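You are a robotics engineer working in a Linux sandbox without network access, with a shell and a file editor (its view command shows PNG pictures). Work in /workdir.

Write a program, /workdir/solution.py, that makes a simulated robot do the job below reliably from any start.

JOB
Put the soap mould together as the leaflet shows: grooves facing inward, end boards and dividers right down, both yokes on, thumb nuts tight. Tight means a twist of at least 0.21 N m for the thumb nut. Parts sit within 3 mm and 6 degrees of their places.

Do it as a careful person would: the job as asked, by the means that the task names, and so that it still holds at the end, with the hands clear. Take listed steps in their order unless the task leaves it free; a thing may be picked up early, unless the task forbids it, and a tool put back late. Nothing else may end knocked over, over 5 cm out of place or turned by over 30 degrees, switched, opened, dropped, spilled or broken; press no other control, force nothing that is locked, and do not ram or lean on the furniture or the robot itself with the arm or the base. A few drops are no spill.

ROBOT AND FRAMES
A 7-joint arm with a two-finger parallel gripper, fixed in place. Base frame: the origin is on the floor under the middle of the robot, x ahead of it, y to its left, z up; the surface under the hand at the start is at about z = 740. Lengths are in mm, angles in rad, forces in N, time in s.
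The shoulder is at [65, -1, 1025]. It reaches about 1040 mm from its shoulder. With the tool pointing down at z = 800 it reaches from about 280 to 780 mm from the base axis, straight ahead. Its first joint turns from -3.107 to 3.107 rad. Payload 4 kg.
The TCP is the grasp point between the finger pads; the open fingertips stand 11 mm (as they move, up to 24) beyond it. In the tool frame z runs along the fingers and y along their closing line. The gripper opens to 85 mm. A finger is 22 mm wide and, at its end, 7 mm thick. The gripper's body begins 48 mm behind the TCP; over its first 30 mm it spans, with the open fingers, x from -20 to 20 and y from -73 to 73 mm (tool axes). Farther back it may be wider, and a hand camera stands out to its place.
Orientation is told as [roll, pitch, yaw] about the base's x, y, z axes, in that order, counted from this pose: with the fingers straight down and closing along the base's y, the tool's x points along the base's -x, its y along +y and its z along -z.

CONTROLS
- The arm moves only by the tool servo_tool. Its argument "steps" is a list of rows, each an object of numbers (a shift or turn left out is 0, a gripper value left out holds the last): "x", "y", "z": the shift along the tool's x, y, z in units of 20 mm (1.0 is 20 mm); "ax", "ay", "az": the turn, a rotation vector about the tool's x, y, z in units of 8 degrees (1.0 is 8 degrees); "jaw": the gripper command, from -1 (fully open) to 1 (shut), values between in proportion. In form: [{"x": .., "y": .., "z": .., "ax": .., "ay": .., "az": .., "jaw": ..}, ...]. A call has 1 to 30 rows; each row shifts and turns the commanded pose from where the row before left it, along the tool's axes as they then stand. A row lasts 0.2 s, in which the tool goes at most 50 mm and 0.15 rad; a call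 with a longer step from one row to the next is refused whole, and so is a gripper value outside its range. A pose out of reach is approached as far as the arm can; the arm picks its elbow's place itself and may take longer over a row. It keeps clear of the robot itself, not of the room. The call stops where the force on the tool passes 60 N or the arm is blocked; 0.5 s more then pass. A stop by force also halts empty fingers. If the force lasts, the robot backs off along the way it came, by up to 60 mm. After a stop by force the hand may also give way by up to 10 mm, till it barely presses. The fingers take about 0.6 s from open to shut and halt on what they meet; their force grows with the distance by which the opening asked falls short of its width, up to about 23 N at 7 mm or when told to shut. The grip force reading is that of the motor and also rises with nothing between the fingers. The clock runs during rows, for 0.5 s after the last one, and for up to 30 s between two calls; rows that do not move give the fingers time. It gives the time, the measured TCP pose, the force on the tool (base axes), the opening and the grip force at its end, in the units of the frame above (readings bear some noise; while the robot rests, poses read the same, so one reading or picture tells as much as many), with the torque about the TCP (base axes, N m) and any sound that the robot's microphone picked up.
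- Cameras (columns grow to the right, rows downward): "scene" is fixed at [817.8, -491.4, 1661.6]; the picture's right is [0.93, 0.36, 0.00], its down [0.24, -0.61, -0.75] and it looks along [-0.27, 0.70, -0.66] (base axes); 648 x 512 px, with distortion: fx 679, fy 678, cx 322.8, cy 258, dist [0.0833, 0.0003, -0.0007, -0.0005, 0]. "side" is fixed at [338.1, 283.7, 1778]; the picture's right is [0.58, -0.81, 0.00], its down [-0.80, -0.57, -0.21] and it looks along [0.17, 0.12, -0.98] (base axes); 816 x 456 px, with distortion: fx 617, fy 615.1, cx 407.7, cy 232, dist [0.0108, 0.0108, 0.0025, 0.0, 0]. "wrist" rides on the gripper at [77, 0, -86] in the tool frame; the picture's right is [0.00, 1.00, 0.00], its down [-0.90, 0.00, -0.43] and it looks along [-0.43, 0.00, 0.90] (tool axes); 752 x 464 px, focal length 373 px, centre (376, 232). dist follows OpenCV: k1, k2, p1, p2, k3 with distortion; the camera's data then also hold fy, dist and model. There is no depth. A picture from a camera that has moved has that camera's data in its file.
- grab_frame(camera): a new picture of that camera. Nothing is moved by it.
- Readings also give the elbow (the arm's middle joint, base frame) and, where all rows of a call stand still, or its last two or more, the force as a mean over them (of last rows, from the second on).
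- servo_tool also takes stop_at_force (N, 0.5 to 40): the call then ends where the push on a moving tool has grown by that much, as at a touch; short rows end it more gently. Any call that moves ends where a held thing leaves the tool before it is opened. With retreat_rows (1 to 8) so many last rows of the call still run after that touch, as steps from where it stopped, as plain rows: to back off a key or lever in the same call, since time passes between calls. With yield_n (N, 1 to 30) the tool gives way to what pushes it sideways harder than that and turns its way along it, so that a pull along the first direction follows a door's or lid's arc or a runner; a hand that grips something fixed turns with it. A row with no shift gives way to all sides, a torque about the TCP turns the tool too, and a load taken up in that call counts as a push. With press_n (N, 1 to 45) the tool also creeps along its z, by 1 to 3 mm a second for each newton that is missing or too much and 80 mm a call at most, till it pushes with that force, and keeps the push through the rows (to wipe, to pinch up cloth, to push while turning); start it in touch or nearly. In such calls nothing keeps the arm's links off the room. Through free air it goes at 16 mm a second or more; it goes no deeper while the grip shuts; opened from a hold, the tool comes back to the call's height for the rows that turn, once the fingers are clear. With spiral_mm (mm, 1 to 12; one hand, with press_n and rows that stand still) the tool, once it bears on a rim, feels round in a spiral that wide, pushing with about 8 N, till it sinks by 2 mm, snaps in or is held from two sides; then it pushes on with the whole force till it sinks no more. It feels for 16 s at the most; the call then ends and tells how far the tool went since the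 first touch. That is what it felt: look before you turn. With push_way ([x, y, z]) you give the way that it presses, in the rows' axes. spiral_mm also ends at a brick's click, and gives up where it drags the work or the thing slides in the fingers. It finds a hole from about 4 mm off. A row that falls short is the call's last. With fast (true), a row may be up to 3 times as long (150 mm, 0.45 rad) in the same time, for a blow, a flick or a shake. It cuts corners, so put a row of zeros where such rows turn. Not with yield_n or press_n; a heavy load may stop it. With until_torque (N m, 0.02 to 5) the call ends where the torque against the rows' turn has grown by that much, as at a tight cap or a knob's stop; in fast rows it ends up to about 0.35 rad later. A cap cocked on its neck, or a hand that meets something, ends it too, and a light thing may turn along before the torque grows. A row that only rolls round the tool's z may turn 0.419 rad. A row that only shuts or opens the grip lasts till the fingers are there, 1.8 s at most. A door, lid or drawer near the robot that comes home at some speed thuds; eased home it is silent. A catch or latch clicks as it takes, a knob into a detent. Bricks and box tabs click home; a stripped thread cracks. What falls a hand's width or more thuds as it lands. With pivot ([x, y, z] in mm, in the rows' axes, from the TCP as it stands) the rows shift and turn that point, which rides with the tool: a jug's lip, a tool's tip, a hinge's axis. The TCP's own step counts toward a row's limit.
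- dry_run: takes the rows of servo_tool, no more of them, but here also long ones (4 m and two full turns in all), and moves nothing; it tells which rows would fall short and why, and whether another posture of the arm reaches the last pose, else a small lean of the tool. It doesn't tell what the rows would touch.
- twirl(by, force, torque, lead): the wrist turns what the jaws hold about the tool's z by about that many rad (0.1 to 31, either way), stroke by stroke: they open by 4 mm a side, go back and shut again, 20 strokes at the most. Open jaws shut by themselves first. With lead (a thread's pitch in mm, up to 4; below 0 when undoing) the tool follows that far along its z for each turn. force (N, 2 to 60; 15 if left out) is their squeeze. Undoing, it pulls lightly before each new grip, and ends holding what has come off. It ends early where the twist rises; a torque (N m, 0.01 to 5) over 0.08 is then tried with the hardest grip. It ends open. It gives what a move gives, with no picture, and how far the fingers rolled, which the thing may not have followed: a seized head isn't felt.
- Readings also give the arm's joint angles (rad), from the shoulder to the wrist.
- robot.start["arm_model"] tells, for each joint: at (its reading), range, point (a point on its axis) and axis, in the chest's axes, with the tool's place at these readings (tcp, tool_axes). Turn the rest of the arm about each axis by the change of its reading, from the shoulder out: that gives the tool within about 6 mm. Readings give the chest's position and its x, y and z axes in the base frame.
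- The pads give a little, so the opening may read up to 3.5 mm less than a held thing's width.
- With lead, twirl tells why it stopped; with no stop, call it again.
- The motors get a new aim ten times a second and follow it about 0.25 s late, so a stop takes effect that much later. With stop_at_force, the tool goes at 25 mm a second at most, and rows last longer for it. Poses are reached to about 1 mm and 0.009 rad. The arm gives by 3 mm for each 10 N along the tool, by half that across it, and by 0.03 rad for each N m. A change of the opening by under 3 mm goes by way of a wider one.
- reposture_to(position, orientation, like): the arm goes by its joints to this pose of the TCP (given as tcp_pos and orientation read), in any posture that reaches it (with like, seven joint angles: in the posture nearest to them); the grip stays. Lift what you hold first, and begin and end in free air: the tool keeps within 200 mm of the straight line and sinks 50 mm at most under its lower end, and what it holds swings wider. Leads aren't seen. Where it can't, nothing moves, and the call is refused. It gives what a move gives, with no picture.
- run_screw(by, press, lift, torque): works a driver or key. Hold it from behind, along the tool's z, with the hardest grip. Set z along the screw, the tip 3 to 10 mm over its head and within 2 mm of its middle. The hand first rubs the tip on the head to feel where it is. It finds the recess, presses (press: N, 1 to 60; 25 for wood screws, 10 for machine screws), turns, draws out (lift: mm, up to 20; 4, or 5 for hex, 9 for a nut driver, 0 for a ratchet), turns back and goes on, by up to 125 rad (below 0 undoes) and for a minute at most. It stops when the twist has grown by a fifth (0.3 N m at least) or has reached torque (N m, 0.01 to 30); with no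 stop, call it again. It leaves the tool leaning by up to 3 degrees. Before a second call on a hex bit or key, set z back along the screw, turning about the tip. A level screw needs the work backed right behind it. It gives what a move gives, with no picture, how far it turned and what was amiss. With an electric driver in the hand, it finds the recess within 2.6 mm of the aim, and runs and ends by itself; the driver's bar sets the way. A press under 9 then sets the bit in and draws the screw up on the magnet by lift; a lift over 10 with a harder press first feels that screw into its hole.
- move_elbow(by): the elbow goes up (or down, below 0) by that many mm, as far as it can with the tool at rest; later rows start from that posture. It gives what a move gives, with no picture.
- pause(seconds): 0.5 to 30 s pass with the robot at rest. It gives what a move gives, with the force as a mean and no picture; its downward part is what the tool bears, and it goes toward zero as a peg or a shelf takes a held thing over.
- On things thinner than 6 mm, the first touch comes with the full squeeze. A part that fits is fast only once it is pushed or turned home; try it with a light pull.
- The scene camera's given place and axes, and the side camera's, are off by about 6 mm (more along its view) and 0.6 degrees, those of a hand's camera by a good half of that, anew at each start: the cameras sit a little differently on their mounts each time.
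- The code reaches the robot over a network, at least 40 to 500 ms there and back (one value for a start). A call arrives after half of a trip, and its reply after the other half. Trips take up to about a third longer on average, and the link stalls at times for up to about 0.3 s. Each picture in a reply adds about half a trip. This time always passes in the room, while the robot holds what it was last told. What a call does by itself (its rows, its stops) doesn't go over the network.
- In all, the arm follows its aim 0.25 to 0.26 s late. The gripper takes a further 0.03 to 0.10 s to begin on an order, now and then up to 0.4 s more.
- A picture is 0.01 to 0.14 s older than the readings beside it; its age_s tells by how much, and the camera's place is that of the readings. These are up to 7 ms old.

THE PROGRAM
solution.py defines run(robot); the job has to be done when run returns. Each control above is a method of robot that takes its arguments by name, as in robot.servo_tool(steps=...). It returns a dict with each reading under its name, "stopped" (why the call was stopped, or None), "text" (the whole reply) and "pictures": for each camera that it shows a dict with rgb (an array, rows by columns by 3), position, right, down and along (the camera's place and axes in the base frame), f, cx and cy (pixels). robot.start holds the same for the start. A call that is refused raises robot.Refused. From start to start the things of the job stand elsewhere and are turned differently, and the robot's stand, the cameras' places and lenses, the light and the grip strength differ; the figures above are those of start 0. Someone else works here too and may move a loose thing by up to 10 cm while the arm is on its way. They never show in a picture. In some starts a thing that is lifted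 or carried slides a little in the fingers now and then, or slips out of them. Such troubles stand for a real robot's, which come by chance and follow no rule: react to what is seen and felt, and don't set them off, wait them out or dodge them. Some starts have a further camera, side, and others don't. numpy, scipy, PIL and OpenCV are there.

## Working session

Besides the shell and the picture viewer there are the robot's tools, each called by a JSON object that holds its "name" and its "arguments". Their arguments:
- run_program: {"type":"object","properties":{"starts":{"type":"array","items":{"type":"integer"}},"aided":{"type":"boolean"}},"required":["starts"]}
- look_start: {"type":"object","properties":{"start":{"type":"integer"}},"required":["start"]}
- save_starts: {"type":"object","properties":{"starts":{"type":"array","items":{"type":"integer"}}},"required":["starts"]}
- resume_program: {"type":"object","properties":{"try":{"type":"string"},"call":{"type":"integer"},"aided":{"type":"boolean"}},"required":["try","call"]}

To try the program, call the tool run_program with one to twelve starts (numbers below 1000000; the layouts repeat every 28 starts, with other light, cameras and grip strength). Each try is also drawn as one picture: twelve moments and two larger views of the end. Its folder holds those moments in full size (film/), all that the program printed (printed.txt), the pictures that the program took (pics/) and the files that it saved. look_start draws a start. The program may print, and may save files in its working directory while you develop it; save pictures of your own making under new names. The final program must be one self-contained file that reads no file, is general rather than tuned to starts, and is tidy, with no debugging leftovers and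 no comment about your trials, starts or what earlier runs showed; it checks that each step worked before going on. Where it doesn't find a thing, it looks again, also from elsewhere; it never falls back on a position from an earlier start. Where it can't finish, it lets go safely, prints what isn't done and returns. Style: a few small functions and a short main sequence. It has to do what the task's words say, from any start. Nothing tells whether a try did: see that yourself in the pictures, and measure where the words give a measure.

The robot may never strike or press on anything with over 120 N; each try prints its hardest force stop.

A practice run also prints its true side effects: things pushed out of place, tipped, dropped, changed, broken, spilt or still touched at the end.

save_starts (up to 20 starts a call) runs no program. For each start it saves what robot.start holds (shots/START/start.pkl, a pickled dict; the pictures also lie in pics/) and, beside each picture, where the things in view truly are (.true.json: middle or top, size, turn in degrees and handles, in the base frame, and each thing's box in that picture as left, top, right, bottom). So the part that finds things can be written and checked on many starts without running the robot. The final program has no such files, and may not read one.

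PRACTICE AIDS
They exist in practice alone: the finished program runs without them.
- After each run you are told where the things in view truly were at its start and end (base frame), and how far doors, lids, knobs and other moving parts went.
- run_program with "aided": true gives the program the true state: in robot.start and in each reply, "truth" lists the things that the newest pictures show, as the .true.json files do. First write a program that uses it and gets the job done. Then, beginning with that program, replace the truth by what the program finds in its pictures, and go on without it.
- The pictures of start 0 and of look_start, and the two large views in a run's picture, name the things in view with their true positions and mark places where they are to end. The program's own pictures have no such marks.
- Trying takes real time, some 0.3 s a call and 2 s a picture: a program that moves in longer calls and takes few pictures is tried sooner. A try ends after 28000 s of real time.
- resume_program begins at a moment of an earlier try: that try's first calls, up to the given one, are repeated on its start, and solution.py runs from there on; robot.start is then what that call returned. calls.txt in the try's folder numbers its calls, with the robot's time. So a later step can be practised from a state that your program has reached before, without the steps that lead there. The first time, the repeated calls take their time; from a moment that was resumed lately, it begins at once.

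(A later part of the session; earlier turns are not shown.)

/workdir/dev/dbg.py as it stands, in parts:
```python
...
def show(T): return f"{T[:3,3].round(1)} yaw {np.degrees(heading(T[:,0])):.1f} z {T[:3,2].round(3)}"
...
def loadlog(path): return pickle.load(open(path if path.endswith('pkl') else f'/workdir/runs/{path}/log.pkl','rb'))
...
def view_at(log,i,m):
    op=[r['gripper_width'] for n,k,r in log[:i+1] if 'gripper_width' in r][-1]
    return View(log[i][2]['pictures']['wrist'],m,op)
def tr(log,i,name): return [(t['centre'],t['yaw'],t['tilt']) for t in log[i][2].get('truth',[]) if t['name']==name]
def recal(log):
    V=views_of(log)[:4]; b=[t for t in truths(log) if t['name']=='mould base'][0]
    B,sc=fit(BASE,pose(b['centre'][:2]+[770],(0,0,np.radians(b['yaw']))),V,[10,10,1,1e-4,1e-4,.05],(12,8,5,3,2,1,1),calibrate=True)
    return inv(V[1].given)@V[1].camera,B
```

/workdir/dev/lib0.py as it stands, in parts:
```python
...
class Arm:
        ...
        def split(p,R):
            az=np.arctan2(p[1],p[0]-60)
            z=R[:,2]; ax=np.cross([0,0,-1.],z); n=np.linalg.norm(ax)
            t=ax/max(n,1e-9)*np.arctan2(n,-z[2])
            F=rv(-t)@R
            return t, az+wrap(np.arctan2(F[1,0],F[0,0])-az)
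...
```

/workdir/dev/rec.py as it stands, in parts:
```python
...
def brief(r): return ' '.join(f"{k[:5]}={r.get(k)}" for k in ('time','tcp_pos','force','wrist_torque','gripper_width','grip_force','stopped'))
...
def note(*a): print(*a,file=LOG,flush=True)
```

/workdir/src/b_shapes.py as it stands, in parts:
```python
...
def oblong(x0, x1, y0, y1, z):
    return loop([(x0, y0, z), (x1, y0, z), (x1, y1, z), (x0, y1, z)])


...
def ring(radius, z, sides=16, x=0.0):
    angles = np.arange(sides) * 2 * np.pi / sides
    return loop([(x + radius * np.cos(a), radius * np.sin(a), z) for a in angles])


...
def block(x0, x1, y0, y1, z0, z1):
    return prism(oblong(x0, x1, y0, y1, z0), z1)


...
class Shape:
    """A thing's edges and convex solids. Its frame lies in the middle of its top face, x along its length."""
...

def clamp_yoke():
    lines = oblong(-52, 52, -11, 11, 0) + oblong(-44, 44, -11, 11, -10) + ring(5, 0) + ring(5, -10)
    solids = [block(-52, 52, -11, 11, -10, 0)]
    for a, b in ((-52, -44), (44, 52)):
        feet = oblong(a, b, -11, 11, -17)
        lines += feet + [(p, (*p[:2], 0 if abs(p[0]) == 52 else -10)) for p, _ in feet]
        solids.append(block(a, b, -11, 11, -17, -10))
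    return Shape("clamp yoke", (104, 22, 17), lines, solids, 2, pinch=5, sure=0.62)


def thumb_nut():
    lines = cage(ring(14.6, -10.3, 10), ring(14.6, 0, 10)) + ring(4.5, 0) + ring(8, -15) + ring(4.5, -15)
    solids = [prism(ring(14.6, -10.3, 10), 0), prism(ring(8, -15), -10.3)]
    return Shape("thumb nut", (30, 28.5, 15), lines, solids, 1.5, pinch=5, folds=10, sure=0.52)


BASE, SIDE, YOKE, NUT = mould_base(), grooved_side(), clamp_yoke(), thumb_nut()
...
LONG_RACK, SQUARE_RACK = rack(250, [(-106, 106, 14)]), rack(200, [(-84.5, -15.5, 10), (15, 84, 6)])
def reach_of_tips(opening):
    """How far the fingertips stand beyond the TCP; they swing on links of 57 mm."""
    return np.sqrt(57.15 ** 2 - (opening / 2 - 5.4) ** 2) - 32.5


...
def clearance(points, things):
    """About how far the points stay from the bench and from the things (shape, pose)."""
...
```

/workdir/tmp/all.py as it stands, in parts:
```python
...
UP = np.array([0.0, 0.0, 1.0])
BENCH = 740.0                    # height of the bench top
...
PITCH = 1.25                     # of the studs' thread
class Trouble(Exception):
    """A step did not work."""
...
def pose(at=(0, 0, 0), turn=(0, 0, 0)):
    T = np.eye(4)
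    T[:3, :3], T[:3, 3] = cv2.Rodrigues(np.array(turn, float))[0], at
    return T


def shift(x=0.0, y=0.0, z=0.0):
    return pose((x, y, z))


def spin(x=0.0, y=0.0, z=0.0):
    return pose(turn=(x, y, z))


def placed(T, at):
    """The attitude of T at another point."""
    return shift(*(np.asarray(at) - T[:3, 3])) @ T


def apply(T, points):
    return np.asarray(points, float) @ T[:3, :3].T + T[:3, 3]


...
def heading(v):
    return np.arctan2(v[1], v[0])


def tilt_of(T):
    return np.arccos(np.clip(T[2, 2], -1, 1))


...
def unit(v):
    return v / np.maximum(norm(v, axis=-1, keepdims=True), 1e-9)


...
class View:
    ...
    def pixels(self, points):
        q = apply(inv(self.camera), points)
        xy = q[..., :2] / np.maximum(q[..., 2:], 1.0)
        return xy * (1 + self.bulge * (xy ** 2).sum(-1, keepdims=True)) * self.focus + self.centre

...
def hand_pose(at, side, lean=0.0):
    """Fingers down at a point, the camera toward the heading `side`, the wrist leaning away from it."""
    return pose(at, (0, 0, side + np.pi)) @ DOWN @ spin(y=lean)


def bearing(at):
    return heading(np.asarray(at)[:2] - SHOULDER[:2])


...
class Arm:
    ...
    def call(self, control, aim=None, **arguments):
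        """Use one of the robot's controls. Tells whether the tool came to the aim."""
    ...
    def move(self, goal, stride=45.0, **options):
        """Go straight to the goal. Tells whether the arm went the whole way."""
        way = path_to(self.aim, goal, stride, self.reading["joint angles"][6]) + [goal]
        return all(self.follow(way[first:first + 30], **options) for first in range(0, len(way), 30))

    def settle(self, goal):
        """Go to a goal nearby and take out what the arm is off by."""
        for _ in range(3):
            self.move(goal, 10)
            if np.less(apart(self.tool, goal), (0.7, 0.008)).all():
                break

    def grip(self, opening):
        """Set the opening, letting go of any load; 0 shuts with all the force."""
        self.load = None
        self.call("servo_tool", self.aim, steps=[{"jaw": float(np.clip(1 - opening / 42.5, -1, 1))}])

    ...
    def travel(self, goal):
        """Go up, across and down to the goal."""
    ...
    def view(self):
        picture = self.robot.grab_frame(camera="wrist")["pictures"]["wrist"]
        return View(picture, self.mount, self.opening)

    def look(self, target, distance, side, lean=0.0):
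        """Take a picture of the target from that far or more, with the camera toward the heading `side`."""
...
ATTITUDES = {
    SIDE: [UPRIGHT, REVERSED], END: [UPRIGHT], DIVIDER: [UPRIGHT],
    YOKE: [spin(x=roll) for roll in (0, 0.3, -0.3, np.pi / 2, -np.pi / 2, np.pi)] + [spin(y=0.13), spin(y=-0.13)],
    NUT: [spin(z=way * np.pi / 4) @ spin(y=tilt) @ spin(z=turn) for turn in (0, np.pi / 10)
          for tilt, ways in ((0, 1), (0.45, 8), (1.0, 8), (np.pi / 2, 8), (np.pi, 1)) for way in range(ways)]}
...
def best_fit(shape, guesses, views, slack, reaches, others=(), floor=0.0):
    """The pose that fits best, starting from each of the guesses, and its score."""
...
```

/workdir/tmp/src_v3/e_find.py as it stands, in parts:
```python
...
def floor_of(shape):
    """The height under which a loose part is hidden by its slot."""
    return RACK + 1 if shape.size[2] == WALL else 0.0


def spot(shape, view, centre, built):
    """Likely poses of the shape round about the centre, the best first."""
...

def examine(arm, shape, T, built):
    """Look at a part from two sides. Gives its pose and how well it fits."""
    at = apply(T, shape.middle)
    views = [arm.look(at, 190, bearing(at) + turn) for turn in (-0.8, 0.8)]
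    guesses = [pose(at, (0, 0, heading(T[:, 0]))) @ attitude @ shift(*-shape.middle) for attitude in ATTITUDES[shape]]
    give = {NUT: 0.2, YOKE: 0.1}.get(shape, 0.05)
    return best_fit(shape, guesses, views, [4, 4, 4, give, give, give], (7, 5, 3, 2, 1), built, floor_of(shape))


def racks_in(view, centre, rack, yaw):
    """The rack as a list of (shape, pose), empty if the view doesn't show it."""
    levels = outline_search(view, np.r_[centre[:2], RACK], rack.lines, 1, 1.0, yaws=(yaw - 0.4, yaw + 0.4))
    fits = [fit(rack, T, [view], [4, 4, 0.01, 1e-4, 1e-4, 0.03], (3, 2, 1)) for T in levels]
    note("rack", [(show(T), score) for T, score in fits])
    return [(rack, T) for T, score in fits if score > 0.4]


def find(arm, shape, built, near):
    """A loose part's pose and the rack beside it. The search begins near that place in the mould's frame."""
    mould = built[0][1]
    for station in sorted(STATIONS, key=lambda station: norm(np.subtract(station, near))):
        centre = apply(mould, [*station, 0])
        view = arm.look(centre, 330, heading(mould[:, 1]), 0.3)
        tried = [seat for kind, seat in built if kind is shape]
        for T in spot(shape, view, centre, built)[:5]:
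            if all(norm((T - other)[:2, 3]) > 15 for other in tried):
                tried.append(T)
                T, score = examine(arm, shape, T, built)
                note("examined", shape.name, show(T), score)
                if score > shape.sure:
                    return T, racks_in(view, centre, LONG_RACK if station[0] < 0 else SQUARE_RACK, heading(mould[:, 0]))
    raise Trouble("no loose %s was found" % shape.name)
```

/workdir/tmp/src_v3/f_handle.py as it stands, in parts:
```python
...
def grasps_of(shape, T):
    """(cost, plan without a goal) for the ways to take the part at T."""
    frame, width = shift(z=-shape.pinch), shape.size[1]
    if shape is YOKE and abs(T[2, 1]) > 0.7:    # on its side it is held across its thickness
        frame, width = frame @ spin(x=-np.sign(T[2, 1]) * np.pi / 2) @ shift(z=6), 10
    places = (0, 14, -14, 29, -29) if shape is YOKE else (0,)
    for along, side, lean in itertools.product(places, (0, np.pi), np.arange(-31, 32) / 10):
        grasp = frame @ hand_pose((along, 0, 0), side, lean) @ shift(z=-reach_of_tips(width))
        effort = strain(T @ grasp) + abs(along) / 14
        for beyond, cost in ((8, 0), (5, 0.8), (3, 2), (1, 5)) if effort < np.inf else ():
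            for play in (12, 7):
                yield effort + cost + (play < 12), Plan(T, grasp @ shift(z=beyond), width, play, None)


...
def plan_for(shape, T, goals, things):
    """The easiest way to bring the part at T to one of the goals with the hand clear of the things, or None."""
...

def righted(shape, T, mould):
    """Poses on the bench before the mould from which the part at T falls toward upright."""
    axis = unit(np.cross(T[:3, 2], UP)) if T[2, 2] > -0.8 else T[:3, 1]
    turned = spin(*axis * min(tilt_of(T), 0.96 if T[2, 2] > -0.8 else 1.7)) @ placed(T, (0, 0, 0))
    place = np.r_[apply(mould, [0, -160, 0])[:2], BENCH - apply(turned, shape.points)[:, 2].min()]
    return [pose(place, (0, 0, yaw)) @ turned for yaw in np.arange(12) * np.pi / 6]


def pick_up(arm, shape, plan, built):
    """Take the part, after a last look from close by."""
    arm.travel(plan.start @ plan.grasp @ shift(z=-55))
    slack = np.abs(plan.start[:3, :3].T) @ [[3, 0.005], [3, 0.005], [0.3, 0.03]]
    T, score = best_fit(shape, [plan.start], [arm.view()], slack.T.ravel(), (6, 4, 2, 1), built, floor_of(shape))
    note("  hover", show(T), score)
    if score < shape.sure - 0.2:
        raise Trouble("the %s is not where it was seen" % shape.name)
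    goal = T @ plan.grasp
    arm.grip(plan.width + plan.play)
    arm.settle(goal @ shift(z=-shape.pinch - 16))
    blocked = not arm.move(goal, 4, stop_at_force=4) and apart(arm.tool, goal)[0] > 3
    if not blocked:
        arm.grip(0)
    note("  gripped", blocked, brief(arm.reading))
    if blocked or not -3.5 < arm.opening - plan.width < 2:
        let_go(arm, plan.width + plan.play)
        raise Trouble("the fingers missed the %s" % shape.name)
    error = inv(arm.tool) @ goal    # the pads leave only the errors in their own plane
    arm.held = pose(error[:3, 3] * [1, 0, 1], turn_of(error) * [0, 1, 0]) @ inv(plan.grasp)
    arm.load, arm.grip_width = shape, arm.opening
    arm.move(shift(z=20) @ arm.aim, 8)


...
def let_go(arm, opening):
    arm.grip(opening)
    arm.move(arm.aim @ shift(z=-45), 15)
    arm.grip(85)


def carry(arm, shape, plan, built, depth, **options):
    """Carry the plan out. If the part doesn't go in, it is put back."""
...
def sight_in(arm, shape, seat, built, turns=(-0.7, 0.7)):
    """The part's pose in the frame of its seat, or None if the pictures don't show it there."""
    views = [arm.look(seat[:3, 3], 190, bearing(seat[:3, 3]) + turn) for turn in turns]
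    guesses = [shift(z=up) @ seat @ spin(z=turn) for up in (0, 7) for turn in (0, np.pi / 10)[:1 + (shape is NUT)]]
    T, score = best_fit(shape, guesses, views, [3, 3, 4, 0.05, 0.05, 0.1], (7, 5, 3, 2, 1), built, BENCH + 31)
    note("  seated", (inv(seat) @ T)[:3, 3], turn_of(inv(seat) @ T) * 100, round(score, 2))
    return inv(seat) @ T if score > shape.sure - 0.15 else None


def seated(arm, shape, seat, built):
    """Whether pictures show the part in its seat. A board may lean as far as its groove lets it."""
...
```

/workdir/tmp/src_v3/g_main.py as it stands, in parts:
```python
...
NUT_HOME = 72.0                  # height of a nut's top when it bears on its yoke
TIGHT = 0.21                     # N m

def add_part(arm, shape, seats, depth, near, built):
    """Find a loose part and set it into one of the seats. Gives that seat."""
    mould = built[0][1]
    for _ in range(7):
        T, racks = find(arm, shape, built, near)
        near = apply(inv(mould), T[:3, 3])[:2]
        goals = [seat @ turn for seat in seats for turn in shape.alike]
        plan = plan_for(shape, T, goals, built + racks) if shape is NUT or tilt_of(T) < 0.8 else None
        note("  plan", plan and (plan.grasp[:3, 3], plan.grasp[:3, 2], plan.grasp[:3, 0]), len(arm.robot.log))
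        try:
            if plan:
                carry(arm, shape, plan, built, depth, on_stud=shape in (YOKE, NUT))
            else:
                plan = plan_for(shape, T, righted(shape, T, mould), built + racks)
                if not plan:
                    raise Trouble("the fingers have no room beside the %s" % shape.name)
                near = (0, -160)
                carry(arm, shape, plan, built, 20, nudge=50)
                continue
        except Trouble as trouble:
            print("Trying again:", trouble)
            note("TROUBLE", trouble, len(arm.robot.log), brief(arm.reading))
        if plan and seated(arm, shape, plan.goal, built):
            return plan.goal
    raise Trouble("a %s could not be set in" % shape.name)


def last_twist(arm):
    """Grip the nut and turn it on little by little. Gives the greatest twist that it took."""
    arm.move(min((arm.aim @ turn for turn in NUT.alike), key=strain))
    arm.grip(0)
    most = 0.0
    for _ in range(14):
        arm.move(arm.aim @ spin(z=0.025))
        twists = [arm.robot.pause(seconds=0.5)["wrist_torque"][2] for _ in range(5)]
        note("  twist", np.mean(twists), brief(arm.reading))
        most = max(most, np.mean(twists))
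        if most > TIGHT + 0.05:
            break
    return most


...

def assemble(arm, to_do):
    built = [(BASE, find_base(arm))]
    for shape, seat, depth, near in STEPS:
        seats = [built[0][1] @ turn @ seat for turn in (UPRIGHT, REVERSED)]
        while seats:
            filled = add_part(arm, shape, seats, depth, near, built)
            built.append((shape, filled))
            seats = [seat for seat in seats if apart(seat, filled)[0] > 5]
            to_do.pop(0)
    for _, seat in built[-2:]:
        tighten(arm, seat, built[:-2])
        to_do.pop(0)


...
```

View /workdir/tmp/a.png

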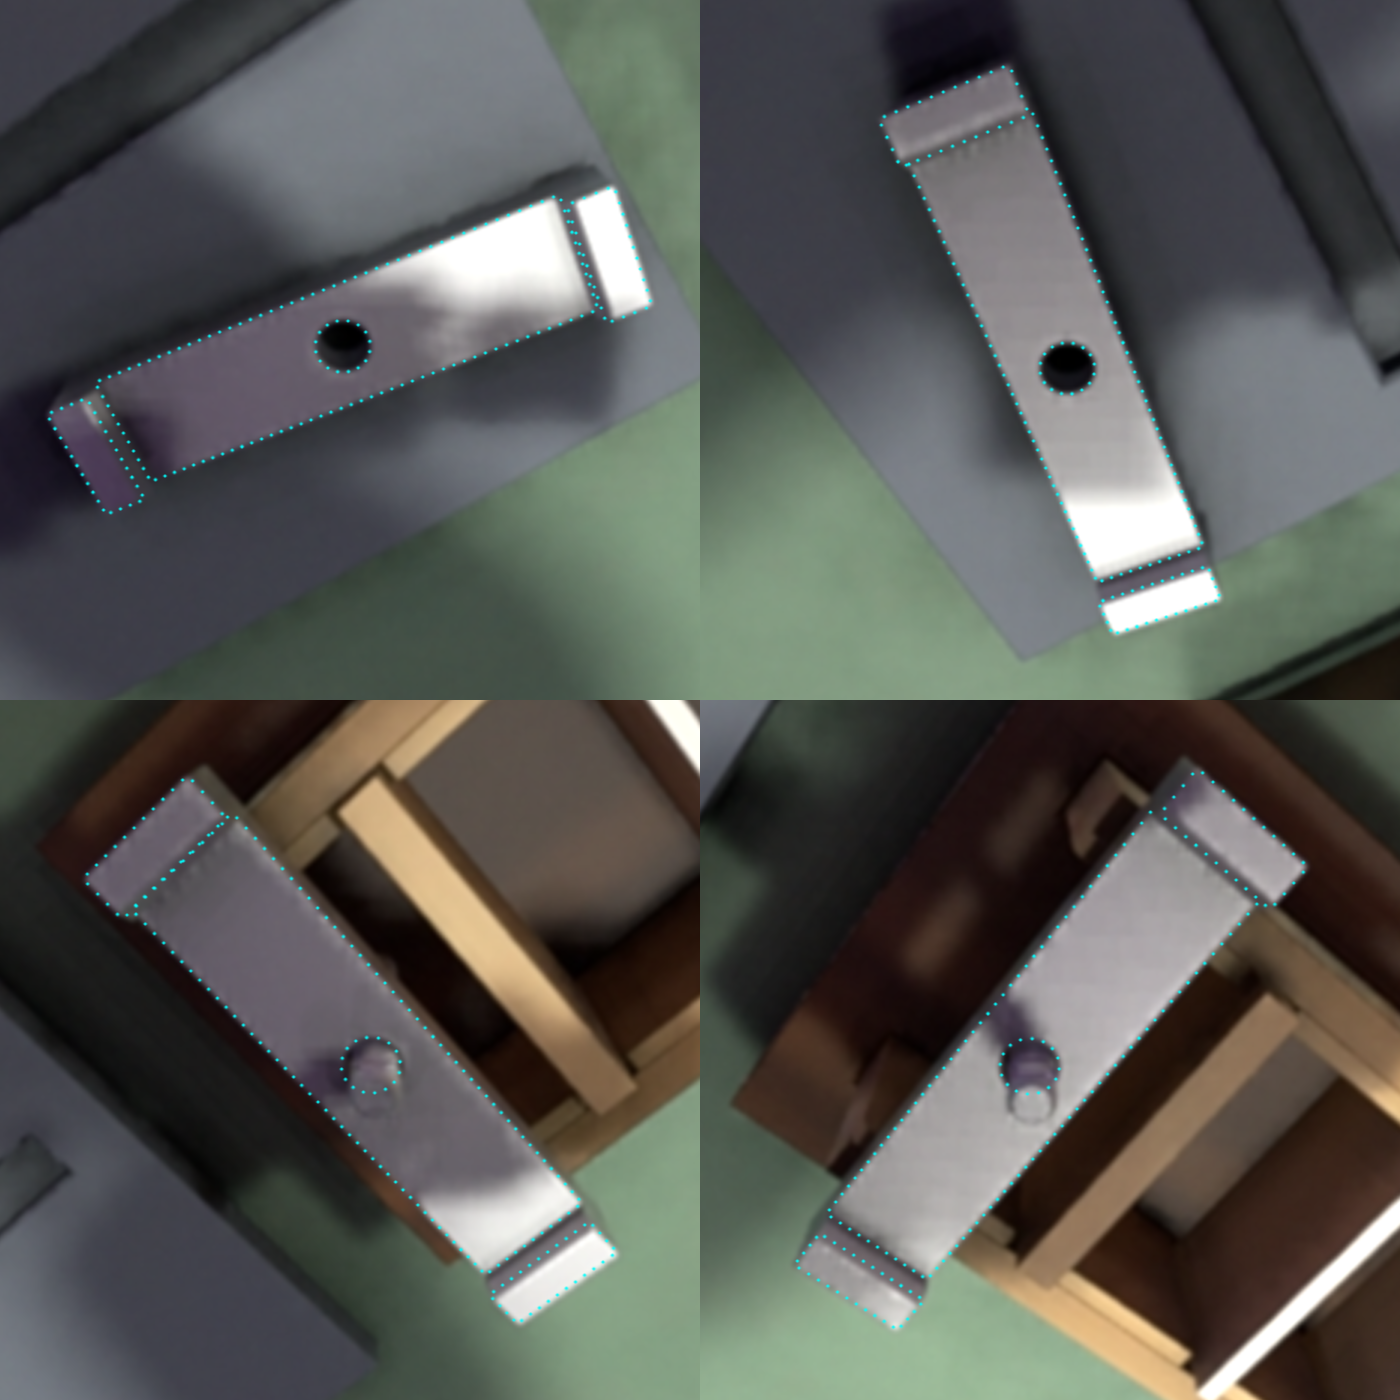

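```bash
cd /workdir; python3 - <<'E'
p='src/b_shapes.py'; s=open(p).read()
old=s[s.index('def clamp_yoke'):s.index('def thumb_nut')]
new='''def clamp_yoke():
    lines = oblong(-52, 52, -11, 11, 0) + oblong(-42.5, 42.5, -11, 11, -10) + ring(5, 0) + ring(5, -10)
    solids = [block(-52, 52, -11, 11, -10, 0)]
    for a, b in ((-52, -45), (45, 52)):
        feet = oblong(a, b, -11, 11, -17)
        lines += feet + [(p, (*p[:2], 0 if abs(p[0]) == 52 else -10)) for p, _ in feet]
        solids.append(block(a, b, -11, 11, -17, -10))
    return Shape("clamp yoke", (104, 22, 17), lines, solids, 2, pinch=5, sure=0.62)


'''
s=s.replace(old,new)
open(p,'w').write(s)
E
cat > dev/pairs.py <<'E'
import sys; sys.path.insert(0,'/workdir/dev')
from dbg import *
def pairs(run,name):
    """consecutive close views of the same thing"""
    log=loadlog(run); m,B=recal(log)
    fr=[i for i,(n,k,r) in enumerate(log) if n=='grab_frame' and k['camera']=='wrist']
    out=[]; skip=-1
    for a,b in zip(fr,fr[1:]):
        if a==skip or any(r.get('gripper_width',85)<80 for n,k,r in log[a-1:b]): continue
        V=[view_at(log,i,m) for i in (a,b)]
        for c,yaw,tilt in tr(log,a,name):
            c=np.array(c,float)
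            if all(norm(v.pixels(c[None])[0]-[376,195])<45 and norm(v.camera[:3,3]-c)<260 for v in V):
                out.append((a,V,c,yaw,tilt)); skip=b
    return out,B
E
cat > tmp/u2.py <<'E'
import sys; sys.path.insert(0,'dev')
from pairs import *
for run in sys.argv[1:]:
    try: P,B=pairs(run,'clamp yoke')
    except Exception as e: print(run,'skip',e); continue
    for a,V,c,yaw,tilt in P:
        res=[]
        for att in ATTITUDES[YOKE]:
            g=pose(c,(0,0,np.radians(yaw)))@att@shift(*-YOKE.middle)
            res.append(best_fit(YOKE,[g],V,[4,4,4,.1,.1,.1],(7,5,3,2,1),[(BASE,B)])[1])
        print(run,a,'z',c[2],'tilt',tilt,'up %.2f side %.2f down %.2f'%(max(res[:3]+res[6:]),max(res[3:5]),res[5]))
E
ls runs/*/log.pkl | wc -l; python3 tmp/u2.py 015_start0 015_start23 015_start25 015_start9 011_start1 011_start7 017_start28 010_start11 010_start17 010_start21 010_start24 010_start8
```

```text
37
015_start0 202 z 748.0 tilt 0 up 0.77 side 0.45 down 0.40
015_start0 225 z 818.0 tilt 0 up 0.84 side 0.48 down 0.33
015_start0 231 z 755.0 tilt 7 up 0.80 side 0.42 down 0.37
015_start0 262 z 818.0 tilt 0 up 0.77 side 0.44 down 0.38
015_start0 290 z 818.0 tilt 0 up 0.64 side 0.41 down 0.36
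015_start0 320 z 818.0 tilt 0 up 0.66 side 0.43 down 0.31
015_start0 324 z 818.0 tilt 0 up 0.61 side 0.40 down 0.36
015_start0 424 z 818.0 tilt 0 up 0.62 side 0.42 down 0.35
015_start0 522 z 818.0 tilt 0 up 0.66 side 0.45 down 0.38
015_start23 203 z 751.0 tilt 90 up 0.42 side 0.62 down 0.26
015_start23 253 z 760.0 tilt 180 up 0.61 side 0.48 down 0.75
015_start23 257 z 760.0 tilt 180 up 0.62 side 0.49 down 0.75
015_start23 297 z 760.0 tilt 180 up 0.61 side 0.49 down 0.74
015_start23 329 z 825.0 tilt 180 up 0.68 side 0.49 down 0.79
015_start23 335 z 755.0 tilt 7 up 0.84 side 0.46 down 0.39
015_start23 366 z 818.0 tilt 0 up 0.78 side 0.45 down 0.39
015_start23 397 z 818.0 tilt 0 up 0.62 side 0.40 down 0.36
015_start23 426 z 825.0 tilt 180 up 0.56 side 0.49 down 0.72
015_start23 430 z 818.0 tilt 0 up 0.63 side 0.42 down 0.38
015_start23 530 z 818.0 tilt 0 up 0.63 side 0.41 down 0.37
015_start23 630 z 818.0 tilt 0 up 0.64 side 0.42 down 0.38
015_start25 233 z 756.0 tilt 6 up 0.80 side 0.42 down 0.39
015_start25 260 z 818.0 tilt 0 up 0.78 side 0.45 down 0.28
015_start25 266 z 748.0 tilt 0 up 0.82 side 0.51 down 0.39
015_start25 295 z 748.0 tilt 0 up 0.76 side 0.44 down 0.39
015_start25 326 z 818.0 tilt 0 up 0.76 side 0.44 down 0.38
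015_start25 356 z 818.0 tilt 0 up 0.62 side 0.42 down 0.38
015_start25 385 z 818.0 tilt 0 up 0.69 side 0.44 down 0.31
015_start25 389 z 818.0 tilt 0 up 0.62 side 0.42 down 0.37
015_start25 490 z 818.0 tilt 0 up 0.66 side 0.44 down 0.37
015_start25 590 z 818.0 tilt 0 up 0.64 side 0.43 down 0.37
015_start25 594 z 818.0 tilt 0 up 0.66 side 0.42 down 0.32
015_start25 695 z 818.0 tilt 0 up 0.62 side 0.41 down 0.28
015_start25 751 z 818.0 tilt 0 up 0.63 side 0.42 down 0.30
015_start9 205 z 760.0 tilt 0 up 0.82 side 0.49 down 0.35
015_start9 231 z 818.0 tilt 0 up 0.79 side 0.45 down 0.28
015_start9 237 z 752.0 tilt 20 up 0.78 side 0.38 down 0.32
015_start9 264 z 818.0 tilt 0 up 0.82 side 0.47 down 0.40
015_start9 296 z 818.0 tilt 0 up 0.73 side 0.44 down 0.34
015_start9 327 z 818.0 tilt 0 up 0.67 side 0.45 down 0.32
015_start9 331 z 818.0 tilt 0 up 0.65 side 0.41 down 0.37
015_start9 431 z 818.0 tilt 0 up 0.68 side 0.43 down 0.38
015_start9 529 z 818.0 tilt 0 up 0.69 side 0.43 down 0.38
011_start1 223 z 757.0 tilt 6 up 0.73 side 0.41 down 0.34
011_start1 248 z 818.0 tilt 0 up 0.76 side 0.43 down 0.33
011_start1 258 z 755.0 tilt 7 up 0.79 side 0.39 down 0.41
011_start1 298 z 818.0 tilt 0 up 0.78 side 0.44 down 0.26
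011_start1 330 z 818.0 tilt 0 up 0.62 side 0.41 down 0.31
011_start1 362 z 818.0 tilt 0 up 0.61 side 0.42 down 0.35
011_start1 366 z 818.0 tilt 0 up 0.65 side 0.42 down 0.30
011_start1 390 z 818.0 tilt 0 up 0.64 side 0.42 down 0.34
011_start1 394 z 818.0 tilt 0 up 0.66 side 0.42 down 0.34
011_start1 419 z 818.0 tilt 0 up 0.62 side 0.42 down 0.36
011_start7 217 z 748.0 tilt 0 up 0.82 side 0.48 down 0.45
011_start7 341 z 748.0 tilt 0 up 0.81 side 0.48 down 0.38
011_start7 369 z 818.0 tilt 0 up 0.82 side 0.47 down 0.32
011_start7 375 z 751.0 tilt 90 up 0.46 side 0.62 down 0.24
011_start7 404 z 748.0 tilt 0 up 0.79 side 0.46 down 0.38
011_start7 531 z 748.0 tilt 0 up 0.81 side 0.48 down 0.40
011_start7 566 z 819.0 tilt 0 up 0.77 side 0.45 down 0.36
011_start7 623 z 818.0 tilt 0 up 0.68 side 0.43 down 0.38
011_start7 652 z 818.0 tilt 0 up 0.65 side 0.44 down 0.32
011_start7 656 z 818.0 tilt 0 up 0.68 side 0.44 down 0.38
011_start7 681 z 818.0 tilt 0 up 0.66 side 0.44 down 0.37
011_start7 685 z 818.0 tilt 0 up 0.64 side 0.45 down 0.32
011_start7 708 z 818.0 tilt 0 up 0.68 side 0.44 down 0.30
017_start28 203 z 748.0 tilt 0 up 0.80 side 0.50 down 0.34
017_start28 231 z 818.0 tilt 0 up 0.79 side 0.45 down 0.32
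017_start28 241 z 755.0 tilt 7 up 0.82 side 0.42 down 0.37
017_start28 266 z 819.0 tilt 0 up 0.79 side 0.45 down 0.34
017_start28 295 z 818.0 tilt 0 up 0.67 side 0.43 down 0.36
017_start28 325 z 818.0 tilt 0 up 0.66 side 0.43 down 0.31
017_start28 329 z 818.0 tilt 0 up 0.67 side 0.43 down 0.32
017_start28 442 z 818.0 tilt 0 up 0.66 side 0.44 down 0.30
017_start28 446 z 818.0 tilt 0 up 0.64 side 0.43 down 0.32
017_start28 558 z 818.0 tilt 0 up 0.65 side 0.43 down 0.31
010_start11 208 z 757.0 tilt 8 up 0.81 side 0.44 down 0.36
010_start11 212 z 748.0 tilt 0 up 0.86 side 0.44 down 0.33
010_start17 309 z 755.0 tilt 8 up 0.83 side 0.45 down 0.36
010_start17 313 z 757.0 tilt 5 up 0.83 side 0.48 down 0.34
010_start21 210 z 756.0 tilt 9 up 0.81 side 0.44 down 0.37
010_start21 214 z 755.0 tilt 7 up 0.76 side 0.45 down 0.34
010_start24 203 z 748.0 tilt 0 up 0.77 side 0.41 down 0.37
010_start24 207 z 748.0 tilt 0 up 0.80 side 0.46 down 0.42
010_start8 211 z 748.0 tilt 0 up 0.81 side 0.47 down 0.44
010_start8 215 z 748.0 tilt 0 up 0.83 side 0.50 down 0.38
```

```bash
cd /workdir; python3 - <<'E'
def sub(p,a,b,new):
    s=open(p).read(); i=s.index(a); j=s.index(b,i) if b else len(s)
    open(p,'w').write(s[:i]+new+s[j:])
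def rep(p,a,b):
    s=open(p).read(); assert a in s,a; open(p,'w').write(s.replace(a,b))
rep('src/b_shapes.py','pinch=5, sure=0.62','pinch=5, sure=0.57')
sub('src/e_find.py','def examine','def racks_in','''def examine(arm, shape, T, eye, built):
    """Look at a part, spotted from the eye, from two sides. Gives its pose and how well it fits."""
    at = apply(T, shape.middle)
    views = [arm.look(at, 190, bearing(at) + turn) for turn in (-0.8, 0.8)]
    give, rises = {NUT: 0.2, YOKE: 0.1}.get(shape, 0.05), (0,) if shape is NUT else (0, -8, 8)
    guesses = [pose(at + rise * (eye - at) / (eye - at)[2], (0, 0, heading(T[:, 0]))) @ attitude @ shift(*-shape.middle)
               for attitude in ATTITUDES[shape] for rise in rises]
    return best_fit(shape, guesses, views, [4, 4, 4, give, give, give], (7, 5, 3, 2, 1), built, floor_of(shape))


def loose(shape, T, built):
    """Whether a part can be at T, and is none of those already set in."""
    return clearance(apply(T, shape.points), built) > -4 and all(
        norm(apply(T, shape.middle) - apply(seat, shape.middle)) > 15 for kind, seat in built if kind is shape)


''')
sub('src/e_find.py','        tried = [seat for','    raise Trouble("no loose','''        tried = []
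        for T in [T for T in spot(shape, view, centre, built) if loose(shape, shift(z=8) @ T, built)][:5]:
            if all(norm((T - other)[:2, 3]) > 15 for other in tried):
                tried.append(T)
                T, score = examine(arm, shape, T, view.camera[:3, 3], built)
                note("examined", shape.name, show(T), score)
                if score > shape.sure and loose(shape, T, built):
                    return T, racks_in(view, centre, LONG_RACK if station[0] < 0 else SQUARE_RACK, heading(mould[:, 0]))
''')
sub('src/g_main.py','def last_twist','def assemble','''def run_down(arm, lowest):
    """Twirl the nut on till it takes the twist twice in a row. Tells whether it did."""
    stops = 0
    for count in range(9):
        arm.call("twirl", by=2 if stops or count > 2 else 15, lead=PITCH, torque=TIGHT + 0.08)
        note("  twirl", arm.reading["text"].split("]]")[-1].replace("\\n", " "), arm.tool[2, 3] - lowest)
        stops = stops + 1 if "torque asked for" in str(arm.reading["stopped"]) else 0
        if stops == 2 or arm.tool[2, 3] < lowest:
            break
    return stops == 2


def tighten(arm, seat, built):
    """Run the nut down its stud till it is tight on the yoke. Tells whether it is."""
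    home = placed(seat, np.r_[seat[:2, 3], built[0][1][2, 3] + NUT_HOME])
    tips, opening = reach_of_tips(NUT.size[1]), NUT.size[1] + 12
    for _ in range(3):
        T = sight_in(arm, NUT, home, built)
        if T is None:
            return False
        nut = home @ pose((0, 0, max(T[2, 3], 0)), (0, 0, heading(T[:, 0])))
        goal = min((nut @ turn @ hand_pose((0, 0, tips - 11), 0) for turn in NUT.alike), key=strain)
        arm.travel(goal @ shift(z=-25))
        arm.grip(opening)
        arm.settle(goal @ shift(z=-15))
        arm.move(goal, 4, stop_at_force=5)
        tight = run_down(arm, home[2, 3] + tips - 13)
        let_go(arm, opening)
        if tight and seated(arm, NUT, home, built):
            return True
    return False


''')
rep('src/g_main.py','''        tighten(arm, seat, built[:-2])
        to_do.pop(0)
''','''        if tighten(arm, seat, built[:-2]):
            to_do.pop(0)
    if to_do:
        raise Trouble("a thumb nut did not get tight")
''')
sub('src/g_main.py','        plan = plan_for(shape, T, goals','    raise Trouble("a %s could not','''        plan = plan_for(shape, T, goals, built + racks) if shape is NUT or tilt_of(T) < 0.8 else None
        note("  plan", plan and (plan.grasp[:3, 3], plan.grasp[:3, 2], plan.grasp[:3, 0]), len(arm.robot.log))
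        try:
            if plan:
                carry(arm, shape, plan, built, depth, on_stud=shape in (YOKE, NUT))
            else:
                near = turn_over(arm, shape, T, built, racks)
        except Trouble as trouble:
            print("Trying again:", trouble)
            note("TROUBLE", trouble, len(arm.robot.log), brief(arm.reading))
        if plan and seated(arm, shape, plan.goal, built):
            return plan.goal
''')
rep('src/g_main.py','def add_part','''def turn_over(arm, shape, T, built, racks):
    """Set a part that lies awkwardly down in a better way. Gives its new place in the mould's frame."""
    plan = plan_for(shape, T, righted(shape, T, built[0][1]), built + racks)
    if not plan:
        raise Trouble("the fingers have no room beside the %s" % shape.name)
    carry(arm, shape, plan, built, 20, nudge=50)
    return apply(inv(built[0][1]), plan.goal[:3, 3])[:2]


def add_part''')
sub('src/f_handle.py','def righted','def pick_up','''def righted(shape, T, mould):
    """Poses on the bench before the mould from which the part at T falls toward upright."""
    turns = [unit(np.cross(T[:3, 2], UP)) * min(tilt_of(T), 0.96)] if T[2, 2] > -0.8 else np.outer([1.9, -1.9], T[:3, 1])
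    poses = []
    for turned in [spin(*turn) @ placed(T, (0, 0, 0)) for turn in turns]:
        place = np.r_[apply(mould, [0, -160, 0])[:2], BENCH - apply(turned, shape.points)[:, 2].min()]
        poses += [pose(place, (0, 0, yaw)) @ turned for yaw in np.arange(12) * np.pi / 6]
    return poses


''')
rep('src/f_handle.py','''    places = (0, 14, -14, 29, -29) if shape is YOKE else (0,)
''','''    places = (0, 14, -14, 29, -29) if shape is YOKE else (0,)
    if shape is YOKE and T[2, 2] < -0.7:    # feet up it is held near an end, so that it can swing past the hand
        frame, places = shift(z=-13), (29, -29)
''')
rep('src/f_handle.py','''    T, score = best_fit(shape, guesses, views, [3, 3, 4, 0.05, 0.05, 0.1]''','''    guesses += [seat @ shift(z=-10) @ spin(x=np.pi)] * (shape is YOKE)
    T, score = best_fit(shape, guesses, views, [3, 3, 4, 0.05, 0.05, 0.1]''')
E
dev/build.sh full; cat > tmp/u3.py <<'E'
import sys; sys.path.insert(0,'dev')
from dbg import *
log=loadlog('015_start23'); m,B=recal(log)
rack=(SQUARE_RACK,pose([590.5,-267.1,752],(0,0,np.radians(-135))))
for yaw in range(5,180,20):
    T=pose([504,-278.6,752],(0,0,np.radians(yaw)))@spin(x=np.pi)
    t=time.time(); p=plan_for(YOKE,T,righted(YOKE,T,B),[(BASE,B),rack])
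    print(yaw,round(time.time()-t,1),p and (p.grasp[:3,3],(p.start@p.grasp)[:3,2],(p.goal@p.grasp)[:3,2],p.goal[:3,2],p.play))
E
python3 tmp/u3.py; grep -n -B6 -A2 TROUBLE runs/015_start25/notes.txt | cut -c1-200
```

```text
5 2.0 (array([-44.66,   0.  , -24.4 ]), array([ 0.81,  0.07, -0.59]), array([ 0.35,  0.74, -0.57]), array([0.4 , 0.86, 0.32]), 12)
25 2.7 (array([-44.66,   0.  , -24.4 ]), array([ 0.73,  0.34, -0.59]), array([-0.82,  0.07, -0.57]), array([-0.94,  0.08,  0.32]), 12)
45 2.7 (array([-44.66,   0.  , -24.4 ]), array([ 0.57,  0.57, -0.59]), array([-0.79,  0.21, -0.57]), array([-0.91,  0.24,  0.32]), 12)
65 2.8 (array([ 44.66,  -0.  , -24.4 ]), array([-0.34, -0.73, -0.59]), array([ 0.35,  0.74, -0.57]), array([0.4 , 0.86, 0.32]), 12)
85 2.7 (array([ 44.66,  -0.  , -24.4 ]), array([-0.07, -0.81, -0.59]), array([-0.82,  0.07, -0.57]), array([-0.94,  0.08,  0.32]), 12)
105 2.7 (array([ 44.66,  -0.  , -24.4 ]), array([ 0.21, -0.78, -0.59]), array([-0.79,  0.21, -0.57]), array([-0.91,  0.24,  0.32]), 12)
125 1.2 (array([ 44.66,  -0.  , -24.4 ]), array([ 0.46, -0.66, -0.59]), array([ 0.35,  0.74, -0.57]), array([0.4 , 0.86, 0.32]), 12)
145 1.1 (array([ 44.66,  -0.  , -24.4 ]), array([ 0.66, -0.46, -0.59]), array([-0.82,  0.07, -0.57]), array([-0.94,  0.08,  0.32]), 12)
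165 1.1 (array([ 44.66,  -0.  , -24.4 ]), array([ 0.78, -0.21, -0.59]), array([-0.79,  0.21, -0.57]), array([-0.91,  0.24,  0.32]), 12)
75-spot clamp yoke [0.72, 0.65, 0.52, 0.37, 0.35]
76-examined clamp yoke [ 433.3 -211.3  756.8] yaw 32.1 z [-0.03  0.02  1.  ] 0.8271937313579896
77-rack [('[ 638.8 -227.4  752. ] yaw -129.1 z [ 0. -0.  1.]', np.float64(0.6364277842089537))]
78-  plan (array([ 0.  , -0.  , 11.37]), array([-0.,  0., -1.]), array([ 1., -0., -0.])) 269
79-  hover [ 433.4 -211.4  756.2] yaw 32.4 z [-0.03  0.02  1.  ] 0.7769159448161973
80-  gripped False time=603.5 tcp_p=[433.1, -212.1, 768.1] force=[-0.6, 0.3, -0.2] wrist=[0.02, -0.01, -0.02] gripp=0.0 grip_=25.9 stopp=None
81:TROUBLE the fingers missed the clamp yoke 281 time=608.8 tcp_p=[431.0, -211.3, 812.1] force=[0.0, -0.4, -0.3] wrist=[0.04, -0.02, -0.03] gripp=85.3 grip_=0.0 stopp=None
82-  seated [0.21 0.08 3.82] [ 0.33 -1.53 -1.03] 0.14
83-  seated [-0.22  1.36  3.5 ] [ 0.14 -0.99  0.59] 0.18
```

{"name": "run_program", "arguments": {"starts": [2,4,5,6,10,13,14,15], "aided": true}}

```text
start 2: the simulator could not run this start; take another

start 4: the simulator could not run this start; take another

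start 5: the simulator could not run this start; take another

start 6: the simulator could not run this start; take another

start 10: the simulator could not run this start; take another

start 13: the simulator could not run this start; take another

start 14: the simulator could not run this start; take another

start 15: the simulator could not run this start; take another
```

```bash
cd /workdir; ls shots | sort -n | tr '\n' ' '; ls runs | tail -5
```

```text
0 1 2 3 4 5 6 7 8 9 10 11 12 13 14 15 16 17 18 19 20 21 22 23 24 25 26 27 018_start15
018_start2
018_start4
018_start5
018_start6
```

```bash
cd /workdir; ls runs | grep 018; ls -la runs/018_start2 runs/018_start15; wc -l runs/018_*/notes.txt; tail -3 runs/018_start2/notes.txt; cat runs/018_start2/printed.txt | tail; df -h /workdir /tmp | cat; du -sh runs; free -g; uptime
```

```text
018_start10
018_start13
018_start14
018_start15
018_start2
018_start4
018_start5
018_start6
runs/018_start15:
total 68
drwxr-xr-x  4 agent agent  4096 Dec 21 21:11 .
drwxr-xr-x 50 agent agent  4096 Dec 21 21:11 ..
drwxr-xr-x  2 agent agent  4096 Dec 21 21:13 .link
-rw-r--r--  1 agent agent  1121 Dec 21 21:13 notes.txt
drwxr-xr-x  2 agent agent  4096 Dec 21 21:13 pics
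-rw-r--r--  1 agent agent     0 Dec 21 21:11 printed.txt
-rw-r--r--  1 agent agent 47326 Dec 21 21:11 solution.py

runs/018_start2:
total 68
drwxr-xr-x  4 agent agent  4096 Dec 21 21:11 .
drwxr-xr-x 50 agent agent  4096 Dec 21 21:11 ..
drwxr-xr-x  2 agent agent  4096 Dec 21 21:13 .link
-rw-r--r--  1 agent agent  1415 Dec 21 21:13 notes.txt
drwxr-xr-x  2 agent agent  4096 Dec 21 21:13 pics
-rw-r--r--  1 agent agent     0 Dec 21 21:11 printed.txt
-rw-r--r--  1 agent agent 47326 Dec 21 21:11 solution.py
   28 runs/018_start10/notes.txt
   26 runs/018_start13/notes.txt
   15 runs/018_start14/notes.txt
   16 runs/018_start15/notes.txt
   17 runs/018_start2/notes.txt
   26 runs/018_start4/notes.txt
   17 runs/018_start5/notes.txt
   28 runs/018_start6/notes.txt
  173 total
  plan (array([-0.  ,  0.  , -3.35]), array([ 0., -0., -1.]), array([-1.,  0., -0.])) 47
  hover [ 712.8 -152.1  798.4] yaw -137.7 z [ 0. -0.  1.] 0.777483259618709
  gripped False time=110.8 tcp_p=[713.1, -151.5, 794.2] force=[0.2, 0.5, 0.8] wrist=[0.05, -0.01, 0.02] gripp=12.1 grip_=23.3 stopp=None
Filesystem      Size  Used Avail Use% Mounted on
/dev/vda        252G  4.5G   77G   6% /
/dev/vda        252G  4.5G   77G   6% /
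2.7G	runs
               total        used        free      shared  buff/cache   available
Mem:               3           0           3           0           0           3
Swap:              0           0           0
 21:14:12 up  4:05,  0 users,  load average: 0.93, 0.95, 0.48
```

{"name": "run_program", "arguments": {"starts": [2,4,5,6], "aided": true}}

```text
start 2: the program ran to its end; ended at 1275 s after 426 calls; force stops 0; side effects: none; picture: runs/019_start2/film.png
truly, at the start (base frame, mm): grooved side middle [713.0, -152.0, 771.0], turned -138.0 degrees; end board middle [336.0, -513.0, 771.0], turned -140.0 degrees; divider middle [260.0, -577.0, 771.0], turned -140.0 degrees; clamp yoke middle [696.0, -38.0, 760.0], turned -153.0 degrees; grooved side middle [750.0, -192.0, 771.0], turned 42.0 degrees; end board middle [372.0, -555.0, 771.0], turned -140.0 degrees; divider middle [296.0, -619.0, 771.0], turned -140.0 degrees; clamp yoke middle [573.0, -158.0, 755.0], turned -9.0 degrees; thumb nut middle [274.0, -366.0, 747.0], turned -126.0 degrees; thumb nut middle [193.0, -528.0, 759.0], turned -69.0 degrees; sides board middle [713.0, -152.0, 746.0], turned -138.0 degrees; mould base middle [482.0, -357.0, 791.0], turned -135.0 degrees
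truly, at the end (base frame, mm): grooved side middle [455.0, -331.0, 789.0], turned -135.0 degrees; end board middle [435.0, -401.0, 797.0], turned -45.0 degrees; divider middle [496.0, -341.0, 797.0], turned -45.0 degrees; clamp yoke middle [418.0, -420.0, 818.0], turned -45.0 degrees; grooved side middle [507.0, -382.0, 789.0], turned 45.0 degrees; end board middle [526.0, -311.0, 797.0], turned -45.0 degrees; divider middle [466.0, -371.0, 797.0], turned -45.0 degrees; clamp yoke middle [545.0, -293.0, 818.0], turned -45.0 degrees; thumb nut middle [545.0, -293.0, 834.0], turned -119.0 degrees; thumb nut middle [417.0, -420.0, 834.0], turned -80.0 degrees; mould base middle [481.0, -356.0, 791.0], turned -135.0 degrees; dividers board middle [298.0, -545.0, 746.0], turned -140.0 degrees; mould leaflet middle [692.0, -592.0, 873.0], turned -139.0 degrees; sides board middle [712.0, -151.0, 746.0], turned -138.0 degrees
truly, parts that move: shipping carton back wall turns from 90 (shut) to 0 (open) degrees: 178 at the start, 178 to 178 on the way, 178 at the end; shipping carton back bottom flap turns from 90 (shut) to 0 (open) degrees: 0 at the start, 0 to 0 on the way, 0 at the end; shipping carton back top flap turns from 90 (shut) to 0 (open) degrees: 0 at the start, 0 to 0 on the way, 0 at the end; shipping carton right wall turns from 90 (shut) to 0 (open) degrees: 2 at the start, 2 to 2 on the way, 2 at the end; shipping carton right top flap turns from 90 (shut) to 0 (open) degrees: -0 at the start, -0 to -0 on the way, -0 at the end
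Trying again: the clamp yoke slipped out of the fingers
The mould is together and both thumb nuts are tight.

start 4: the program ran to its end; ended at 1319 s after 399 calls; force stops 0; side effects: none; picture: runs/019_start4/film.png
truly, at the start (base frame, mm): grooved side middle [623.0, -235.0, 771.0], turned -142.0 degrees; end board middle [234.0, -626.0, 771.0], turned -135.0 degrees; divider middle [163.0, -697.0, 771.0], turned -135.0 degrees; clamp yoke middle [592.0, -126.0, 755.0], turned 99.0 degrees; grooved side middle [657.0, -278.0, 771.0], turned 38.0 degrees; end board middle [273.0, -665.0, 771.0], turned -135.0 degrees; divider middle [202.0, -735.0, 771.0], turned -135.0 degrees; clamp yoke middle [488.0, -247.0, 756.0], turned 125.0 degrees; thumb nut middle [150.0, -550.0, 750.0], turned -97.0 degrees; thumb nut middle [95.0, -583.0, 747.0], turned 46.0 degrees; sides board middle [623.0, -235.0, 746.0], turned -142.0 degrees; mould base middle [375.0, -463.0, 791.0], turned -135.0 degrees
truly, at the end (base frame, mm): grooved side middle [401.0, -488.0, 789.0], turned 45.0 degrees; end board middle [421.0, -418.0, 797.0], turned -45.0 degrees; divider middle [361.0, -478.0, 797.0], turned -45.0 degrees; clamp yoke middle [311.0, -526.0, 818.0], turned 135.0 degrees; grooved side middle [350.0, -437.0, 789.0], turned -135.0 degrees; end board middle [331.0, -508.0, 797.0], turned -45.0 degrees; divider middle [391.0, -448.0, 797.0], turned -45.0 degrees; clamp yoke middle [439.0, -399.0, 818.0], turned 135.0 degrees; thumb nut middle [439.0, -399.0, 834.0], turned -122.0 degrees; thumb nut middle [311.0, -526.0, 834.0], turned 25.0 degrees; mould base middle [375.0, -463.0, 791.0], turned -135.0 degrees; sides board middle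 [623.0, -236.0, 746.0], turned -142.0 degrees; mould leaflet middle [598.0, -686.0, 873.0], turned -135.0 degrees; dividers board middle [198.0, -661.0, 746.0], turned -135.0 degrees
Trying again: the thumb nut slipped out of the fingers
The mould is together and both thumb nuts are tight.

start 5: the program ran to its end; ended at 297 s after 119 calls; force stops 0; side effects: none; picture: runs/019_start5/film.png
truly, at the start (base frame, mm): grooved side middle [626.0, -233.0, 771.0], turned -135.0 degrees; end board middle [269.0, -590.0, 771.0], turned -135.0 degrees; divider middle [199.0, -661.0, 771.0], turned -135.0 degrees; clamp yoke middle [661.0, -47.0, 748.0], turned -58.0 degrees; grooved side middle [665.0, -272.0, 771.0], turned 45.0 degrees; end board middle [308.0, -629.0, 771.0], turned -135.0 degrees; divider middle [238.0, -700.0, 771.0], turned -135.0 degrees; clamp yoke middle [529.0, -191.0, 755.0], turned -30.0 degrees; thumb nut middle [189.0, -547.0, 759.0], turned -47.0 degrees; thumb nut middle [90.0, -566.0, 747.0], turned -175.0 degrees; dividers board middle [234.0, -626.0, 746.0], turned -135.0 degrees; mould base middle [411.0, -428.0, 791.0], turned -135.0 degrees
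truly, at the end (base frame, mm): grooved side middle [440.0, -455.0, 805.0], turned 45.0 degrees; end board middle [269.0, -590.0, 771.0], turned -135.0 degrees; divider middle [199.0, -661.0, 771.0], turned -135.0 degrees; clamp yoke middle [661.0, -47.0, 748.0], turned -58.0 degrees; grooved side middle [419.0, -365.0, 776.0], turned -108.0 degrees; end board middle [308.0, -629.0, 771.0], turned -135.0 degrees; divider middle [238.0, -700.0, 771.0], turned -135.0 degrees; clamp yoke middle [529.0, -191.0, 755.0], turned -30.0 degrees; thumb nut middle [189.0, -547.0, 759.0], turned -47.0 degrees; thumb nut middle [90.0, -566.0, 747.0], turned -175.0 degrees; dividers board middle [234.0, -626.0, 746.0], turned -135.0 degrees; mould base middle [411.0, -428.0, 791.0], turned -135.0 degrees; mould leaflet middle [653.0, -627.0, 873.0], turned -134.0 degrees
Trying again: the grooved side slipped out of the fingers
Stopped: no loose grooved side was found. Not done: set in a grooved side; set in a grooved side; set in a end board; set in a end board; set in a divider; set in a divider; set in a clamp yoke; set in a clamp yoke; set in a thumb nut; set in a thumb nut; tighten a thumb nut; tighten a thumb nut.

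start 6: the program ran to its end; ended at 1216 s after 379 calls; force stops 0; side effects: none; picture: runs/019_start6/film.png
truly, at the start (base frame, mm): grooved side middle [697.0, -233.0, 771.0], turned -135.0 degrees; end board middle [340.0, -590.0, 771.0], turned -135.0 degrees; divider middle [269.0, -661.0, 771.0], turned -135.0 degrees; clamp yoke middle [689.0, -75.0, 755.0], turned -59.0 degrees; grooved side middle [736.0, -272.0, 771.0], turned 45.0 degrees; end board middle [379.0, -629.0, 771.0], turned -135.0 degrees; divider middle [308.0, -700.0, 771.0], turned -135.0 degrees; clamp yoke middle [549.0, -203.0, 748.0], turned -139.0 degrees; thumb nut middle [344.0, -529.0, 759.0], turned 7.0 degrees; thumb nut middle [189.0, -545.0, 747.0], turned -164.0 degrees; dividers board middle [305.0, -626.0, 746.0], turned -135.0 degrees; mould base middle [482.0, -428.0, 791.0], turned -135.0 degrees
truly, at the end (base frame, mm): grooved side middle [507.0, -453.0, 789.0], turned 45.0 degrees; end board middle [436.0, -473.0, 797.0], turned -45.0 degrees; divider middle [466.0, -443.0, 797.0], turned -45.0 degrees; clamp yoke middle [417.0, -491.0, 818.0], turned -45.0 degrees; grooved side middle [456.0, -402.0, 789.0], turned -135.0 degrees; end board middle [527.0, -383.0, 797.0], turned -45.0 degrees; divider middle [496.0, -412.0, 797.0], turned -45.0 degrees; clamp yoke middle [544.0, -363.0, 818.0], turned 135.0 degrees; thumb nut middle [417.0, -491.0, 834.0], turned -54.0 degrees; thumb nut middle [544.0, -364.0, 834.0], turned -136.0 degrees; mould base middle [481.0, -428.0, 791.0], turned -135.0 degrees; sides board middle [697.0, -233.0, 746.0], turned -135.0 degrees; mould leaflet middle [711.0, -643.0, 873.0], turned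 -137.0 degrees; dividers board middle [305.0, -626.0, 746.0], turned -135.0 degrees
truly, parts that move: shipping carton back wall turns from 90 (shut) to 0 (open) degrees: 178 at the start, 178 to 178 on the way, 178 at the end; shipping carton back top flap turns from 90 (shut) to 0 (open) degrees: 0 at the start, 0 to 0 on the way, 0 at the end; shipping carton back bottom flap turns from 90 (shut) to 0 (open) degrees: 0 at the start, 0 to 0 on the way, 0 at the end; shipping carton right wall turns from 90 (shut) to 0 (open) degrees: 2 at the start, 2 to 2 on the way, 2 at the end; shipping carton right top flap turns from 90 (shut) to 0 (open) degrees: -0 at the start, -0 to -0 on the way, -0 at the end
The mould is together and both thumb nuts are tight.
```

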